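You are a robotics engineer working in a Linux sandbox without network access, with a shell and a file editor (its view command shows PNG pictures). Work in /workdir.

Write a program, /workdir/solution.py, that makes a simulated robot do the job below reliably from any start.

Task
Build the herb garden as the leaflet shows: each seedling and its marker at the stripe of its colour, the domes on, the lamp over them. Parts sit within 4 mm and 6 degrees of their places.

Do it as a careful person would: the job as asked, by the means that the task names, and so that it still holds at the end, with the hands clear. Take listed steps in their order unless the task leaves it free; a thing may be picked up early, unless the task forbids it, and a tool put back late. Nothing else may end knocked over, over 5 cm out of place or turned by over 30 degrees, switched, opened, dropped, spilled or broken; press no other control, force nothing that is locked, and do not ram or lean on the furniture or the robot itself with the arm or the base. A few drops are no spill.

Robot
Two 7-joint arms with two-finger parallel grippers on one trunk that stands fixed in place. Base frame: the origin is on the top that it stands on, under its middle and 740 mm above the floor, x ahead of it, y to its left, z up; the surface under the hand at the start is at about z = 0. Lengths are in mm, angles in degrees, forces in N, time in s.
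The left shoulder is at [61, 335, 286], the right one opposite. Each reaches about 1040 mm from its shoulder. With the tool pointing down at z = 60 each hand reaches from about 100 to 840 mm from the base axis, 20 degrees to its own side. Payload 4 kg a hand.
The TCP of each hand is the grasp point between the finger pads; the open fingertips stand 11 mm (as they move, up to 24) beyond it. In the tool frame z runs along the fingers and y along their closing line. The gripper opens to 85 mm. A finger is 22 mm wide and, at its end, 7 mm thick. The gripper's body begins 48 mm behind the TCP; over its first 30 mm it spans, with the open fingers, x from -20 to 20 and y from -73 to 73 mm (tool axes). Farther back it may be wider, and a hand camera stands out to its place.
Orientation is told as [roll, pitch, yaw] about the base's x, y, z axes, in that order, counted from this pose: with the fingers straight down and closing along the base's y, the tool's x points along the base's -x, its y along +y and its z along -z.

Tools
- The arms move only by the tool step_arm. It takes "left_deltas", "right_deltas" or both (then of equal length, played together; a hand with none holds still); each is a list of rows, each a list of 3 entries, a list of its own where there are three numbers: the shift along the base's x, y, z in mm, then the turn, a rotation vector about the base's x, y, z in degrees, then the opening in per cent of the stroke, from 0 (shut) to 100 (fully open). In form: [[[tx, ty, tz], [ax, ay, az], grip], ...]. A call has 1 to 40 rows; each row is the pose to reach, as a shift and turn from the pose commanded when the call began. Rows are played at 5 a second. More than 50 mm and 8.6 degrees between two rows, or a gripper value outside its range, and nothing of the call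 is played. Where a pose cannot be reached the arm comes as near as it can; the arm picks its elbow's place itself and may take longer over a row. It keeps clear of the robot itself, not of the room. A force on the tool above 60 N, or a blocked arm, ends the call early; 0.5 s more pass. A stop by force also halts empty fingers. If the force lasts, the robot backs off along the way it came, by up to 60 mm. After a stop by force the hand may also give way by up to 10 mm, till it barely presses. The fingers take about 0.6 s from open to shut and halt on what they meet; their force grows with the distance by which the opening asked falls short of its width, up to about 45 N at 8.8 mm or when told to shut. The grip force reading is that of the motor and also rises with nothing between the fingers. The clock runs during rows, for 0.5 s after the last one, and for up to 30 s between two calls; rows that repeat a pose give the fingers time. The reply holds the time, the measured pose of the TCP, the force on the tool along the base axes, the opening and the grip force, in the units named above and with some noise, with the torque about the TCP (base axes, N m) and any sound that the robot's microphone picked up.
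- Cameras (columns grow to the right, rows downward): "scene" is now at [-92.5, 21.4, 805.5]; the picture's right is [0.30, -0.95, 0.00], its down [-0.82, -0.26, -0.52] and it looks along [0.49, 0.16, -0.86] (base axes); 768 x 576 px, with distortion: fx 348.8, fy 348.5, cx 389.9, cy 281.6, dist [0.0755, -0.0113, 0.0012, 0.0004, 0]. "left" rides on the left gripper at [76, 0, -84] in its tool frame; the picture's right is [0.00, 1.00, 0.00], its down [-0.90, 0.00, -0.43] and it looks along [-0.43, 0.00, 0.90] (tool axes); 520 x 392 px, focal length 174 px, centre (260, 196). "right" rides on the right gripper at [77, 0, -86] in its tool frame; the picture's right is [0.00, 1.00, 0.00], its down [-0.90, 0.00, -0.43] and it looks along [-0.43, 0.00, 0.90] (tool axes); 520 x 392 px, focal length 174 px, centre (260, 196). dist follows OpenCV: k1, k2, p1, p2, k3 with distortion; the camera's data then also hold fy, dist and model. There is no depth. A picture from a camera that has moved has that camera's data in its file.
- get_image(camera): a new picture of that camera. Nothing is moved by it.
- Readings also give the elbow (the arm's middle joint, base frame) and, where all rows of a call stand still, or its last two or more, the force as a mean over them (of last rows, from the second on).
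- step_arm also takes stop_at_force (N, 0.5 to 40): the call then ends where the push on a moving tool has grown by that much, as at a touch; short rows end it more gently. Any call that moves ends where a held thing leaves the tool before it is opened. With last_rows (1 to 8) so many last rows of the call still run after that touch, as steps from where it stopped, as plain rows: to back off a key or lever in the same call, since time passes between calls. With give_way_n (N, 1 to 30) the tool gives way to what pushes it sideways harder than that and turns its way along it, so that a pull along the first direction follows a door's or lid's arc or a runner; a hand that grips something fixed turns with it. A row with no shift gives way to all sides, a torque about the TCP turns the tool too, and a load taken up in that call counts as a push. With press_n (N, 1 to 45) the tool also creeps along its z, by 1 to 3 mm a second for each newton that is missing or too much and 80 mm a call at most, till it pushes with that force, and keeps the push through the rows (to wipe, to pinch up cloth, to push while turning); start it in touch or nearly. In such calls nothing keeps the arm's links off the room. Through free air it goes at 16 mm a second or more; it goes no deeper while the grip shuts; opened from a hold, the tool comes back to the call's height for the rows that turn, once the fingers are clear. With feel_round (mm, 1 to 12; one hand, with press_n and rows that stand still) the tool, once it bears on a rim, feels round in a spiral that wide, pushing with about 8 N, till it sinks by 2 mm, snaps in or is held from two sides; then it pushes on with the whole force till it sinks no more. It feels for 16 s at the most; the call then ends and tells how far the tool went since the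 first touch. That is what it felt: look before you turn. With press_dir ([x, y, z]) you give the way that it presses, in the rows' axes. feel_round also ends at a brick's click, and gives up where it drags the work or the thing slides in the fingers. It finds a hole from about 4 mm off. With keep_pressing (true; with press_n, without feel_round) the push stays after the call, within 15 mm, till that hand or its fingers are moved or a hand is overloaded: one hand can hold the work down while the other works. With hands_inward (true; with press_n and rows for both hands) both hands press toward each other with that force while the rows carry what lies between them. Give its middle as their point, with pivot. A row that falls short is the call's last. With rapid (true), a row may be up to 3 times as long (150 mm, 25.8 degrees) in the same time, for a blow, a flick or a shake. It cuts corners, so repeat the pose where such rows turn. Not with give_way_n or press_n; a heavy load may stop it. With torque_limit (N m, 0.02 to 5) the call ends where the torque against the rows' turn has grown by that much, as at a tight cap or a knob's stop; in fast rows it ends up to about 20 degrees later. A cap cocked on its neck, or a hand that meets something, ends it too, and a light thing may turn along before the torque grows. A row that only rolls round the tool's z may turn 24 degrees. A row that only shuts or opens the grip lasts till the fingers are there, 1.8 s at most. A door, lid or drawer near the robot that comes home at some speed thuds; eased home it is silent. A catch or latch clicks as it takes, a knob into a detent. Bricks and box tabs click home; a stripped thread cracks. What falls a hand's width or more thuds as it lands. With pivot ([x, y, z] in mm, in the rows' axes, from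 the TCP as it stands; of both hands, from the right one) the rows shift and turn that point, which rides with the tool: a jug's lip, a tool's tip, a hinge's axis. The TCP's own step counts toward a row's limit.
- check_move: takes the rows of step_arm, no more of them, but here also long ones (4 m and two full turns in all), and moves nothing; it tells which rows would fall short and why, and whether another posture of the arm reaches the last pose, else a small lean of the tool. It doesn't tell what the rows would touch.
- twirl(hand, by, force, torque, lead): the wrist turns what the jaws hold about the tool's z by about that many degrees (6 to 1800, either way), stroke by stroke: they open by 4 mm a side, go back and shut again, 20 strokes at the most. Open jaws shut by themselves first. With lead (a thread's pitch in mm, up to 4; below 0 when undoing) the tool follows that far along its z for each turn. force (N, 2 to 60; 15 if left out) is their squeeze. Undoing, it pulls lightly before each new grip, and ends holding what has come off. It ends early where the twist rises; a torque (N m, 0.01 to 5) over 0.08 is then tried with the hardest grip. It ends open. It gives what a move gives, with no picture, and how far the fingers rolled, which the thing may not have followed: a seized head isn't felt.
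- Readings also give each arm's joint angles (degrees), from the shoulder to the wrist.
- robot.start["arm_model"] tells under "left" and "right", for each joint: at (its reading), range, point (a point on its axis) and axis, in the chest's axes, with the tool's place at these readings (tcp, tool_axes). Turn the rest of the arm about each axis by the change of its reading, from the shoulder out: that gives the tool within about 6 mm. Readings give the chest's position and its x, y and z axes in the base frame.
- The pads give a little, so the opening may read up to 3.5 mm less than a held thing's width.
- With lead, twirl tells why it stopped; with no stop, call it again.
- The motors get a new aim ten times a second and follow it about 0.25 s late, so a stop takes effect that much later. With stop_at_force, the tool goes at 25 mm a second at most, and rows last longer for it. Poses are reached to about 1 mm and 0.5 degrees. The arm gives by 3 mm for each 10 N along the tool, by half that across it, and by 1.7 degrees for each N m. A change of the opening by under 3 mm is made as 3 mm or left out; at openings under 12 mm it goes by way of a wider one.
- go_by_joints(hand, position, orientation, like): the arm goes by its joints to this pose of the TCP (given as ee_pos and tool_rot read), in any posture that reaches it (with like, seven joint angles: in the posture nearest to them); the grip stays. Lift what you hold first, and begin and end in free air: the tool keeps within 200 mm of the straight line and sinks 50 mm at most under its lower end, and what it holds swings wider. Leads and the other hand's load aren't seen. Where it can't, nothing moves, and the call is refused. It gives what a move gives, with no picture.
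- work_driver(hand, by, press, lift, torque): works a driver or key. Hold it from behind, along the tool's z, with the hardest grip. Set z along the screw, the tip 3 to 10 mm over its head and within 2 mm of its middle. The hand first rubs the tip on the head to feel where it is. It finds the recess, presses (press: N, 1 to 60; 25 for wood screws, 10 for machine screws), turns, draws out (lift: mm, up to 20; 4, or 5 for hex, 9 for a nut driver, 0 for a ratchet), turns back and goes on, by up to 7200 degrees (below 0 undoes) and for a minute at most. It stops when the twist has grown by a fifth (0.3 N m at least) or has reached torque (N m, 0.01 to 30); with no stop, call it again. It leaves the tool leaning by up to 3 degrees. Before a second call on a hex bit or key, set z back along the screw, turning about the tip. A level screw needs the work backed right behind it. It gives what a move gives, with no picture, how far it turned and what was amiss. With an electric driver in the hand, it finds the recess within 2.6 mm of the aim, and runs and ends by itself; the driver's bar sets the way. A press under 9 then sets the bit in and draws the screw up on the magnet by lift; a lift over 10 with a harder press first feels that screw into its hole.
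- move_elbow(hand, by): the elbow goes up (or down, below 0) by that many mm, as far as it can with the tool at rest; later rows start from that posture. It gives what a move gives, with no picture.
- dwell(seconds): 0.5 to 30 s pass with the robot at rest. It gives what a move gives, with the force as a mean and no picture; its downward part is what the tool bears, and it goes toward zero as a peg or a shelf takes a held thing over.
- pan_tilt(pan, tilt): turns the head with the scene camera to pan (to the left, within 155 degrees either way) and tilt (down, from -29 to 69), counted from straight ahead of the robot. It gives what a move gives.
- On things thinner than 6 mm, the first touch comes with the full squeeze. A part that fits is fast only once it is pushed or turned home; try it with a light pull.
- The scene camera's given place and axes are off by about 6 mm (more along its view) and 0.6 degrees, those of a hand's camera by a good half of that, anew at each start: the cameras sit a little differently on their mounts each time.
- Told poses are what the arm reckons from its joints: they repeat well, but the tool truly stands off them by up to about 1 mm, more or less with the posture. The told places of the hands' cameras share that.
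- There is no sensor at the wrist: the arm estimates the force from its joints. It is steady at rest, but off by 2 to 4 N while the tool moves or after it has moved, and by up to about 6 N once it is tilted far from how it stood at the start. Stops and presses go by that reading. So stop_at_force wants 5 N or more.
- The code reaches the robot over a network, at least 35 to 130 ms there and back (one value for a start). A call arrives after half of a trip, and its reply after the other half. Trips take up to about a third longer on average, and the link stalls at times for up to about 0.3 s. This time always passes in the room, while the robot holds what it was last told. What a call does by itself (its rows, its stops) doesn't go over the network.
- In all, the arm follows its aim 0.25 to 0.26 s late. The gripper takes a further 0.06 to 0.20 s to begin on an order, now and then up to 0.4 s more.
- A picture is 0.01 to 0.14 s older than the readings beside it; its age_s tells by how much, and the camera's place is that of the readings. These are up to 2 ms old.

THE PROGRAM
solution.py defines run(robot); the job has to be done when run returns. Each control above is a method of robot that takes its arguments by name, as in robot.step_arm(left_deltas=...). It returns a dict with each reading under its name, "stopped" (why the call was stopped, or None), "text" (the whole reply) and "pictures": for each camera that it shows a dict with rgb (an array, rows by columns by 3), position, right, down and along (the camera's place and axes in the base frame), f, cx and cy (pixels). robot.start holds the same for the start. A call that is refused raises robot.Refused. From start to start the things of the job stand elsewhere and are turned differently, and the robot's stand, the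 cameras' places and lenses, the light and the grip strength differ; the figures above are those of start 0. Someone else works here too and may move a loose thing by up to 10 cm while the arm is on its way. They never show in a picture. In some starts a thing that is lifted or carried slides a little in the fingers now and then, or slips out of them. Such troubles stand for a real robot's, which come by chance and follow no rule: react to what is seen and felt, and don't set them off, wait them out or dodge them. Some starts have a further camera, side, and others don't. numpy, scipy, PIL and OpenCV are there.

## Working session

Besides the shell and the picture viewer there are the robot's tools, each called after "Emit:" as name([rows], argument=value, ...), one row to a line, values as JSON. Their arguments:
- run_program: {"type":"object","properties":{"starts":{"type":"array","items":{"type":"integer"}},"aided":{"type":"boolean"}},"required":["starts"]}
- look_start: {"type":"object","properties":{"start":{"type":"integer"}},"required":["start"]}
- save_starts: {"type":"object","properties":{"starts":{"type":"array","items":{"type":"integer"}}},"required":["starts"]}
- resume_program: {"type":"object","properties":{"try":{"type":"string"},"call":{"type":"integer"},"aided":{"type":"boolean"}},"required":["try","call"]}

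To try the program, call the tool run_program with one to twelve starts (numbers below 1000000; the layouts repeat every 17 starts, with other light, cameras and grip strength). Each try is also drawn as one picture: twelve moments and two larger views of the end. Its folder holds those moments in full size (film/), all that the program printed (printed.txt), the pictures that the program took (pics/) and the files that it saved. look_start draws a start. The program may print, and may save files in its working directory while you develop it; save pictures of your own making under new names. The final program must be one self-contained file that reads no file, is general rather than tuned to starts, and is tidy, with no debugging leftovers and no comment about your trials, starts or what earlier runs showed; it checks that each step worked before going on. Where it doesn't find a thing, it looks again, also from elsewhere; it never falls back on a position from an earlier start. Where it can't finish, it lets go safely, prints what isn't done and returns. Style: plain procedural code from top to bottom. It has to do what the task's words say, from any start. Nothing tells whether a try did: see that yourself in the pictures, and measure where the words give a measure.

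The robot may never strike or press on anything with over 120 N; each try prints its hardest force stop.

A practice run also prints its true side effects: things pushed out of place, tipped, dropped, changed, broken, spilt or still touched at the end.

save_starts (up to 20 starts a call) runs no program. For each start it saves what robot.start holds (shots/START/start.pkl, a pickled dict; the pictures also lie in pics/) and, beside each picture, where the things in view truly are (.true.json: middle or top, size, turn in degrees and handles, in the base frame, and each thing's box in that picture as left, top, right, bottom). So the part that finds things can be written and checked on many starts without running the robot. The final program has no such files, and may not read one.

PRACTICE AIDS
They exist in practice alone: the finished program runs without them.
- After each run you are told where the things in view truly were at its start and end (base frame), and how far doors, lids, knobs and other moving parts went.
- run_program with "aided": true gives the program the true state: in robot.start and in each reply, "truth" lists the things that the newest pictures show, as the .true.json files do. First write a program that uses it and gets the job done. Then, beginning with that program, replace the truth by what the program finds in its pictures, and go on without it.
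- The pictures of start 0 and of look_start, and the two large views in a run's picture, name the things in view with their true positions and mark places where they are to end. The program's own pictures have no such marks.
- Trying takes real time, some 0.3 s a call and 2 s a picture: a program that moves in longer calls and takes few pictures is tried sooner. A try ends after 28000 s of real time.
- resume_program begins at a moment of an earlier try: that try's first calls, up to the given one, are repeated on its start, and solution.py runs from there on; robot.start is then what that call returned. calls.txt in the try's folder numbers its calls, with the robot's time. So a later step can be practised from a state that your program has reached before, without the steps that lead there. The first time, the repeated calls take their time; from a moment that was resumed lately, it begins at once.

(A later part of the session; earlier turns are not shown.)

```bash
cd /workdir; ls; wc -l src/*.py; ls runs | tail -15; cat runs/034_start248/log.txt | head -150
```

```text
build.py
geo.py
kin.py
m1.py
m2.py
m3.py
m4.py
meas.py
mont.py
pics
rect.py
runs
shots
solution.py
src
src_bak1
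src_bak2
src_bak3
src_bak4
src_bak5
src_bak6
src_bak7
start0
tmp
xlib.py
    85 src/a_frames.py
   226 src/b_models.py
   569 src/c_vision.py
   266 src/d_motion.py
   113 src/e_survey.py
   949 src/f_job.py
  2208 total
033_start244
033_start245
033_start255
034_start246
034_start247
034_start248
034_start250
034_start251
034_start252
034_start253
034_start254
034_start256
034_start257
034_start258
034_start260
  #1 go_b r t3 n0 [389.8, -329.8, 330.7] [-0.1, 0.0, -80.1] F[0.6, -0.4, 0.1] w85.2 f0.1 q[1, 3, 1, 99, 0, 78, 100] 
  #2 go_b l t16 n0 [390.3, 329.5, 330.1] [0.0, -0.1, 80.1] F[0.8, -1.4, 0.3] w85.2 f0.0 q[-2, 3, -2, 99, 0, 78, 100] 
  #3 picture left
  #4 picture right
  #5 step l t18 n10 [365.1, 73.3, 339.7] [-0.3, 0.0, 139.9] F[1.1, -0.6, -0.6] w85.2 f0.1 q[71, 14, 40, 88, -8, 82, 9] 
  #6 picture left
  #7 step l t21 n8 [579.6, 60.1, 354.6] [-0.1, -0.1, 179.8] F[-0.8, 0.7, -0.5] w85.2 f0.1 q[41, 44, 44, 38, -30, 105, -14] 
  #8 picture left
  #9 step l t23 n7 [430.1, 181.1, 354.8] [0.1, 0.0, 179.6] F[1.9, 1.0, 0.1] w85.2 f0.2 q[60, 15, 51, 86, -11, 85, -9] 
  #10 step l t25 n7 [579.8, 280.8, 354.6] [-0.1, 0.0, 180.0] F[-0.5, 0.0, -1.2] w85.2 f0.1 q[30, 34, 51, 59, -26, 97, 13] 
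  #11 picture left
  #12 step l t27 n7 [451.4, 415.2, 355.1] [0.2, 0.1, 179.9] F[0.1, 0.0, -0.2] w85.2 f0.0 q[30, 16, 57, 85, -14, 86, 28] 
  #13 step l t29 n6 [580.4, 500.3, 354.5] [0.0, 0.0, 180.0] F[0.3, 1.0, 0.0] w85.2 f0.0 q[4, 39, 53, 52, -30, 100, 36] 
  #14 picture left
  #15 step l t31 n6 [500.6, 720.0, 354.6] [0.2, 0.2, 179.9] F[1.4, 0.2, -0.6] w85.2 f0.1 q[-27, 45, 49, 38, -34, 106, 56] 
  #16 picture left
  #17 step l t33 n7 [477.5, 459.8, 355.2] [-0.2, 0.3, -180.0] F[1.4, -0.2, -1.2] w85.2 f0.1 q[20, 22, 57, 79, -18, 88, 35] 
  #18 step l t35 n7 [389.7, 329.6, 339.8] [0.0, 0.0, -180.0] F[0.3, -1.3, 1.4] w85.2 f0.0 q[51, 2, 55, 99, -2, 80, 4] 
  #19 picture left
  #20 step r t38 n10 [365.9, -72.8, 339.4] [0.1, -0.1, -140.1] F[0.1, -2.4, 1.1] w85.2 f0.0 q[71, 14, 40, 88, -9, 82, 10] 
  #21 picture right
  #22 step r t40 n8 [580.5, -60.0, 354.3] [0.4, -0.2, -179.9] F[-0.8, -1.5, 0.9] w85.2 f0.1 q[41, 44, 44, 38, -30, 106, -15] 
  #23 picture right
  #24 step r t43 n8 [619.2, -280.1, 355.5] [-0.2, 0.1, -179.8] F[-0.5, -0.6, 0.2] w85.2 f0.1 q[23, 40, 46, 48, -28, 101, 10] 
  #25 picture right
  #26 step r t45 n8 [389.7, -330.1, 339.9] [-0.1, 0.1, -179.8] F[-0.2, -1.4, 1.0] w85.2 f0.1 q[47, 2, 50, 99, -2, 80, 4] 
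  #27 picture right
  #28 step r t77 n8 [349.2, -355.2, 340.3] [-0.1, 0.0, -124.8] F[0.1, -1.1, 0.1] w85.2 f0.0 q[47, -6, 48, 104, 4, 80, 55] 
  #29 step l t80 n9 [327.4, 173.7, 189.8] [-0.1, -0.4, -179.8] F[1.7, 0.6, -0.5] w85.2 f0.0 q[65, 11, 41, 121, -9, 51, -19] 
  #30 picture left
  #31 step l t82 n8 [323.3, 173.4, 189.8] [0.2, -0.2, -122.8] F[0.5, 1.0, 0.5] w85.2 f0.0 q[75, 11, 52, 122, -12, 51, -73] 
  #32 step l t84 n8 [318.7, 175.8, 170.4] [0.1, 0.1, -79.9] F[1.0, 0.5, -1.8] w85.2 f0.0 q[79, 15, 59, 125, -17, 48, -110] 
  #33 picture left
  #34 step l t87 n10 [317.7, 175.1, 189.5] [0.0, 0.0, -139.3] F[1.9, 1.0, 0.1] w85.2 f0.1 q[73, 10, 48, 123, -10, 51, -59] 
  #35 step l t90 n9 [314.7, 172.6, 190.1] [-0.3, 0.0, 153.8] F[1.0, 0.8, -1.0] w85.2 f0.0 q[62, 8, 35, 123, -6, 50, 2] 
  #36 step l t92 n9 [313.4, 171.8, 189.8] [-0.1, -0.1, 87.0] F[-0.4, 0.7, 0.3] w85.2 f0.2 q[56, 8, 27, 123, -5, 50, 67] 
  #37 step l t94 n9 [311.3, 171.4, 189.8] [-0.1, 0.0, 19.8] F[-0.1, 0.4, 0.1] w85.2 f0.1 q[46, 8, 16, 123, -3, 50, 132] 
  #38 picture left
  #39 step l t97 n9 [343.4, 246.0, 340.5] [0.1, 0.4, 48.5] F[0.4, 1.1, -0.7] w85.2 f0.1 q[38, -2, 21, 103, 1, 80, 115] 
  #40 step l t99 n9 [336.7, 423.9, 339.9] [0.3, -0.1, 112.8] F[1.6, -0.8, 1.4] w85.2 f0.0 q[26, -4, 42, 104, 3, 80, 82] 
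  #41 step l t101 n8 [246.0, 551.7, 340.2] [0.2, 0.3, 170.2] F[0.3, 0.5, 0.0] w85.2 f0.0 q[8, -7, 53, 104, 5, 80, 53] 
  #42 step r t104 n8 [437.8, -137.2, 340.4] [0.2, -0.1, -122.8] F[0.2, -2.9, 0.0] w85.2 f0.2 q[58, 18, 43, 83, -12, 84, 42] 
  #43 step r t106 n7 [371.5, 112.5, 339.6] [0.3, -0.3, -120.6] F[1.5, -1.3, 0.1] w85.2 f0.0 q[72, 35, 38, 56, -20, 95, 18] 
  #44 step r t107 n7 [323.2, 181.1, 190.2] [0.0, 0.0, -120.2] F[-1.1, -0.4, 0.7] w85.2 f0.0 q[80, 44, 36, 69, -26, 75, 14] 
  #45 picture right
  #46 step r t110 n8 [321.8, 176.4, 190.2] [0.0, 0.3, -177.2] F[0.3, -1.8, 1.1] w85.2 f0.1 q[86, 46, 49, 70, -34, 77, -37] 
  #47 step r t112 n8 [320.5, 172.9, 171.2] [0.1, 0.0, 140.2] F[-0.4, -1.9, 0.7] w85.2 f0.1 q[90, 51, 58, 73, -42, 78, -74] 
  #48 picture right
  #49 step r t113 n3 [320.8, 172.5, 280.4] [0.0, 0.0, 140.1] F[-0.5, -1.0, -0.5] w85.2 f0.0 q[88, 45, 61, 60, -38, 93, -79] 
  #50 go_b r t117 n0 [320.5, 172.7, 280.4] [0.2, 0.2, 140.1] F[-1.0, -0.5, 0.0] w85.2 f0.0 q[63, 37, 1, 58, 0, 84, -102] 
  #51 step r t119 n9 [318.8, 173.1, 279.9] [0.4, 0.2, -152.3] F[0.0, 0.3, -0.1] w85.2 f0.1 q[56, 38, -14, 58, 9, 85, -40] 
  #52 step r t122 n9 [315.5, 172.4, 279.7] [0.1, 0.1, -84.8] F[0.0, -0.4, 0.4] w85.2 f0.0 q[50, 39, -28, 59, 18, 85, 21] 
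  #53 step r t124 n9 [313.1, 172.0, 280.5] [0.1, 0.0, -17.5] F[0.0, -0.6, 0.2] w85.2 f0.0 q[44, 43, -44, 59, 28, 88, 82] 
  #54 step r t126 n9 [311.0, 171.3, 190.1] [-0.2, -0.2, 19.8] F[-1.3, -1.3, 0.6] w85.2 f0.2 q[40, 48, -50, 70, 36, 77, 112] 
  #55 picture right
    mounts [[2.75, 1.36, 8.13, 0.08, 0.54, -0.19], [-2.31, -2.19, 1.44, 0.11, 0.01, 0.46]] {'robot': ([0.0, 0.0], 0.0, 0), 'tank': ([318.8, 174.0], -94.2, 17), 'deck': ([321.3, 486.7], -97.6, 15), 'full rack': ([506.8, 497.6], -67.9, 9), 'lamp': ([476.9, 230.1], -86.4, 15), 'pot 1': ([228.9, -218.9], 22.0, 9), 'pot 2': ([140.6, 21.0], 22.4, 10), 'pot 3': ([133.0, -127.1], 25.8, 8), 'dome 1': ([490.1, -124.9], -9.1, 13), 'dome 2': ([353.1, -202.0], -57.9, 9), 'dome 3': ([515.5, -28.2], -50.7, 13), 'float': ([125.9, 454.2], 1.1, 8), 'basil seedling': ([388.2, -85.3], 0.7, 12), 'thyme seedling': ([280.6, -119.2], 5.6, 14), 'chives seedling': ([283.3, -30.7], -3.2, 13)}
== float call 55 t 126 wall 342
    grasp float c12 left [54, 299, 87, -7, 30, 0] at [5, 5, 87] w7+16 0.2s
  #56 step r t140 n3 [311.3, 171.2, 280.2] [-0.1, -0.2, 19.8] F[0.1, -1.5, 0.7] w85.2 f0.1 q[42, 44, -51, 59, 33, 89, 116] 
  #57 go_b r t143 n0 [311.2, 171.1, 281.0] [-0.4, 0.0, 19.8] F[-0.8, -0.7, -0.4] w85.2 f0.0 q[63, 36, 0, 60, 0, 84, 136] 
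  #58 step r t145 n8 [399.9, 25.9, 339.9] [0.0, 0.0, -16.6] F[-0.5, -1.0, 1.1] w85.2 f0.1 q[51, 25, 8, 68, -3, 87, 120] 
  #59 step r t147 n8 [423.5, -205.1, 339.5] [0.0, 0.2, -74.4] F[0.6, -0.8, 0.9] w85.2 f0.0 q[38, 10, 24, 90, -4, 81, 92] 
  #60 step r t149 n7 [348.6, -354.9, 339.7] [0.2, -0.1, -125.1] F[0.6, -0.5, 0.1] w85.2 f0.1 q[29, -4, 32, 104, 2, 80, 57] 
  #61 step l t152 n8 [132.9, 479.4, 340.0] [-0.1, -26.9, -140.1] F[2.1, 1.8, -1.2] w23.3 f0.0 q[0, -2, 51, 108, 7, 100, 11] 
  #62 step l t154 n7 [130.2, 459.7, 131.7] [-0.2, -30.0, -134.1] F[0.8, 1.0, 0.1] w23.3 f0.0 q[-16, 27, 51, 132, -11, 59, 31] 
  #63 picture left
    rec float sp0.8 m0.84 s0.84 n96 d[-0.4, -0.6, 0.0, 0.0, 0.0, -0.0]
    rec float sp3.0 m0.85 s0.85 n96 d[-0.5, -0.8, -0.3, -0.0, 0.1, -0.0]
    rec float sp0.8 m0.85 s0.85 n96 d[-0.1, -0.1, -0.1, 0.0, 0.0, -0.0]
    rec float sp3.0 m0.86 s0.86 n96 d[-0.2, -0.2, -0.3, -0.0, 0.1, 0.0]
  #64 step l t155 n1 [130.7, 458.6, 131.9] [-0.1, -29.9, -134.1] F[1.0, 1.3, 0.2] w23.3 f0.2 q[-15, 27, 51, 132, -11, 59, 31] 
  #65 step l t157 n9 [130.5, 458.3, 90.4] [-0.1, -30.0, -133.6] F[1.3, 1.0, 1.1] w23.3 f0.1 q[-20, 34, 46, 134, -18, 51, 35] 
  #66 picture left
    rec float sp0.8 m0.82 s0.85 n96 d[-0.1, -0.0, -0.1, -0.0, 0.0, -0.0]
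    rec float sp3.0 m0.82 s0.86 n96 d[-0.3, -0.3, -0.4, -0.0, 0.0, -0.0]
  #67 step l t158 n2 [130.6, 458.7, 86.8] [-0.1, -29.9, -133.6] F[0.8, 1.4, 1.4] w23.3 f0.1 q[-21, 35, 45, 135, -18, 51, 36] 
  #68 step l t160 n2 [130.6, 458.6, 86.8] [-0.1, -29.9, -133.6] F[0.9, 1.3, 1.4] w6.7 f26.6 q[-21, 35, 45, 135, -18, 51, 36] 
  #69 step l t161 n6 [130.8, 458.8, 146.3] [-0.1, -29.9, -133.7] F[1.2, 3.1, -0.5] w6.7 f26.3 q[-14, 24, 51, 131, -9, 62, 28] 
  #70 step l t164 n11 [279.3, 376.0, 190.1] [-0.1, -30.3, -141.8] F[-0.1, 0.7, -0.6] w0.0 f20.6 q[10, 24, 43, 116, -18, 79, 6] stopped in row 11 (left hand): the held thing left the tool; the commanded pose is now the measured one
float: it has slipped out of the fingers
  #71 step l t166 n6 [279.5, 375.9, 250.4] [0.0, -30.1, -141.9] F[0.7, -1.1, -0.1] w0.0 f20.6 q[12, 18, 44, 110, -14, 88, 1] 
  #72 step l t168 n7 [292.7, 387.9, 226.8] [-0.2, 0.0, -139.9] F[1.1, 0.6, -0.2] w85.2 f0.1 q[26, -5, 37, 127, 4, 58, -31] 
  #73 picture left
  #74 step l t171 n7 [192.1, 457.2, 227.1] [0.1, -11.9, -93.3] F[1.4, 1.2, 0.8] w85.2 f0.1 q[9, -10, 57, 129, 1, 66, -40] 
  #75 step l t173 n6 [168.4, 463.3, 129.4] [0.0, -15.1, -80.1] F[0.6, 0.5, 1.2] w85.2 f0.0 q[-15, 16, 63, 141, -26, 49, -2] 
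  #76 picture left
    grasp float PINCH c59 left [3, 311, 29, -27, 37, 0] at [0, 14, -4] w25+16 5.2s
  #77 step l t181 n10 [175.0, 399.1, 129.4] [-0.2, -27.8, -152.4] F[1.2, 0.7, -1.6] w41.3 f0.1 q[2, 22, 39, 135, -10, 56, 19] 
  #78 step l t184 n9 [199.1, 421.9, 124.9] [0.1, -37.2, 156.9] F[0.5, 1.5, -1.1] w41.3 f0.1 q[18, 28, 28, 131, 8, 55, 28] 
  #79 picture left
    rec float sp0.8 m0.68 s0.84 n74 d[-0.4, 0.3, -0.1, -0.0, -0.0, 0.0]
    rec float sp3.0 m0.69 s0.84 n74 d[-0.8, 0.5, -0.5, -0.0, -0.0, 0.0]
    rec float sp0.8 m0.68 s0.83 n74 d[-0.1, 0.1, -0.2, -0.0, -0.0, 0.0]
    rec float sp3.0 m0.69 s0.86 n74 d[-0.4, 0.2, -0.6, -0.0, -0.0, 0.0]
  #80 step l t184 n1 [199.2, 421.9, 125.0] [0.1, -37.1, 156.9] F[0.6, 1.5, -1.3] w41.3 f0.1 q[18, 28, 28, 131, 8, 55, 28] 
  #81 step l t189 n19 [198.1, 422.5, 32.8] [0.1, -37.1, 156.9] F[1.1, 0.2, 0.7] w41.3 f0.0 q[14, 45, 24, 133, 3, 37, 29] 
  #82 picture left
    rec float sp0.8 m0.40 s0.82 n39 d[-0.5, 0.4, 0.0, 0.0, 0.0, -0.0]
    rec float sp3.0 m0.40 s0.81 n39 d[-1.3, 0.8, -0.2, 0.0, 0.0, 0.1]
    rec float sp6.0 m0.23 s0.23 n52 d[-3.5, 5.3, 0.6, 0.0, -0.0, 2.9]
    rec float sp3.0 m0.22 s0.22 n52 d[-0.1, 0.2, 0.1, 0.0, 0.0, 0.3]
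    rec float sp6.0 m0.33 s0.33 n65 d[-3.1, 1.6, 0.0, -0.0, -0.0, 2.1]
    rec float sp3.0 m0.33 s0.33 n67 d[-1.6, 0.5, 0.2, -0.0, -0.0, -0.2]
float: it is no longer where it was
  #83 step l t191 n6 [198.3, 422.1, 93.4] [0.1, -36.9, 156.9] F[1.9, 1.0, -1.5] w41.3 f0.0 q[16, 34, 27, 133, 6, 48, 28] 
  #84 step l t193 n6 [196.8, 421.8, 226.8] [0.1, -30.8, 160.5] F[2.2, 0.9, -1.0] w85.2 f0.1 q[20, 8, 31, 125, 12, 75, 26] 
  #85 step l t194 n5 [222.6, 423.0, 227.9] [-0.2, 0.0, -179.9] F[0.4, 0.7, 1.9] w85.2 f0.0 q[15, -16, 35, 133, 10, 60, 13] 
  #86 move l t196 n0 [222.7, 423.0, 227.8] [-0.2, 0.0, -180.0] F[0.3, 1.3, 2.2] w85.2 f0.1 q[-6, -13, 19, 133, 5, 59, 22] 
  #87 picture left
  #88 step l t198 n8 [177.8, 459.8, 227.4] [0.1, -11.0, -121.8] F[0.2, 1.2, 0.2] w85.2 f0.3 q[-21, -5, 28, 128, 0, 67, -10] 
  #89 step l t200 n7 [178.5, 463.4, 128.8] [-0.2, -15.2, -100.0] F[0.7, 0.3, -0.6] w85.2 f0.0 q[-30, 13, 33, 138, -15, 47, -4] 
  #90 picture left
    grasp float PINCH c69 left [4, 312, 29, -26, 37, 0] at [0, 14, -4] w25+16 3.1s
  #91 step l t208 n8 [181.1, 407.9, 128.8] [-0.3, -27.7, -158.8] F[2.0, 1.8, -1.2] w41.5 f0.1 q[-14, 20, 17, 133, -1, 55, 10] 
  #92 step l t210 n8 [199.1, 421.7, 125.2] [-0.1, -37.0, 157.6] F[1.2, 1.3, -0.8] w41.5 f0.0 q[2, 27, 7, 130, 16, 57, 15] 
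  #93 picture left
    rec float sp0.8 m0.67 s0.79 n74 d[-0.8, 0.6, -0.0, 0.0, -0.0, -0.2]
    rec float sp3.0 m0.68 s0.80 n74 d[-1.3, 0.7, -0.5, -0.0, -0.0, -0.5]
    rec float sp0.8 m0.67 s0.79 n74 d[-0.2, 0.1, -0.1, -0.0, -0.0, -0.1]
    rec float sp3.0 m0.68 s0.80 n74 d[-0.5, 0.1, -0.5, -0.0, -0.0, -0.2]
  #94 step l t211 n1 [198.8, 422.6, 125.2] [-0.1, -37.0, 157.1] F[1.4, 0.8, -0.3] w41.5 f0.1 q[2, 26, 7, 131, 16, 57, 16] 
  #95 step l t216 n19 [197.8, 422.6, 33.0] [-0.1, -37.0, 157.1] F[0.8, 0.6, -1.2] w41.5 f0.1 q[2, 43, 8, 133, 18, 39, 10] 
  #96 picture left
    rec float sp0.8 m0.32 s0.67 n39 d[-0.4, 0.3, -0.1, 0.0, 0.0, 0.0]
    rec float sp3.0 m0.43 s0.88 n40 d[-2.2, 1.4, -0.6, 0.0, 0.0, 0.7]
float: it is no longer where it was
  #97 step l t218 n6 [198.2, 422.8, 93.2] [-0.1, -36.8, 157.2] F[0.9, 0.5, 0.4] w41.5 f0.1 q[1, 32, 7, 132, 17, 50, 14] 
  #98 step l t220 n6 [197.6, 422.8, 227.3] [0.1, -30.3, 160.8] F[0.7, 0.9, 1.1] w84.7 f0.0 q[-2, 7, 8, 124, 13, 76, 22] 
  #99 step l t221 n5 [221.9, 423.4, 227.1] [-0.1, 0.0, 179.9] F[-0.5, 0.0, 0.0] w84.7 f0.0 q[-10, -12, 16, 133, 4, 59, 24] 
  #100 picture left
  #101 step l t224 n8 [177.7, 460.4, 227.5] [0.3, -10.9, -122.0] F[1.9, 2.4, 0.1] w84.7 f0.0 q[-25, -5, 24, 128, 0, 67, -9] 
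  #102 step l t226 n7 [178.0, 464.0, 129.0] [-0.1, -15.2, -100.0] F[0.3, 0.8, 0.7] w85.2 f0.0 q[-34, 13, 29, 138, -14, 47, -6] 
  #103 picture left
    grasp float PINCH c79 left [4, 311, 29, -26, 37, 0] at [0, 14, -4] w25+16 2.8s
  #104 step l t233 n9 [180.0, 407.6, 128.8] [-0.2, -28.4, -161.9] F[1.7, 2.1, -0.2] w41.3 f0.0 q[-16, 20, 12, 133, 1, 55, 9] 
  #105 step l t235 n8 [198.9, 421.6, 125.2] [0.0, -36.9, 157.3] F[1.5, 0.2, -0.7] w41.3 f0.0 q[-1, 26, 4, 130, 17, 58, 14] 
  #106 picture left
    rec float sp0.8 m0.68 s0.82 n74 d[-0.7, 0.5, -0.1, -0.0, -0.0, -0.2]
    rec float sp3.0 m0.67 s0.82 n74 d[-1.1, 0.7, -0.5, -0.0, -0.0, -0.4]
    rec float sp0.8 m0.68 s0.83 n74 d[-0.2, 0.1, -0.2, -0.0, -0.0, -0.1]
    rec float sp3.0 m0.67 s0.82 n74 d[-0.5, 0.1, -0.6, -0.0, -0.0, -0.2]
  #107 step l t236 n1 [198.5, 422.4, 125.3] [0.0, -36.9, 156.9] F[1.1, 0.3, 0.1] w41.3 f0.0 q[-1, 26, 4, 131, 18, 58, 14] 
  #108 step l t240 n19 [198.1, 422.3, 32.6] [0.0, -37.0, 156.8] F[0.2, 2.1, 0.9] w41.3 f0.0 q[0, 43, 5, 133, 20, 39, 8] 
  #109 picture left
    rec float sp0.8 m0.39 s0.81 n40 d[-0.5, 0.3, 0.0, 0.0, 0.0, 0.0]
    rec float sp3.0 m0.46 s0.93 n40 d[-1.7, 0.9, -0.3, 0.0, 0.0, 0.3]
    rec float sp6.0 m0.25 s0.25 n53 d[-3.4, -0.3, -0.1, -0.0, -0.0, -4.0]
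    rec float sp3.0 m0.32 s0.32 n60 d[-2.6, 1.3, -0.1, 0.0, 0.0, 0.6]
    rec float sp6.0 m0.36 s0.36 n57 d[-2.9, 9.8, 1.0, -0.0, -0.0, 1.5]
    rec float sp3.0 m0.33 s0.33 n60 d[-1.1, 0.8, 0.2, -0.0, -0.0, 0.7]
```

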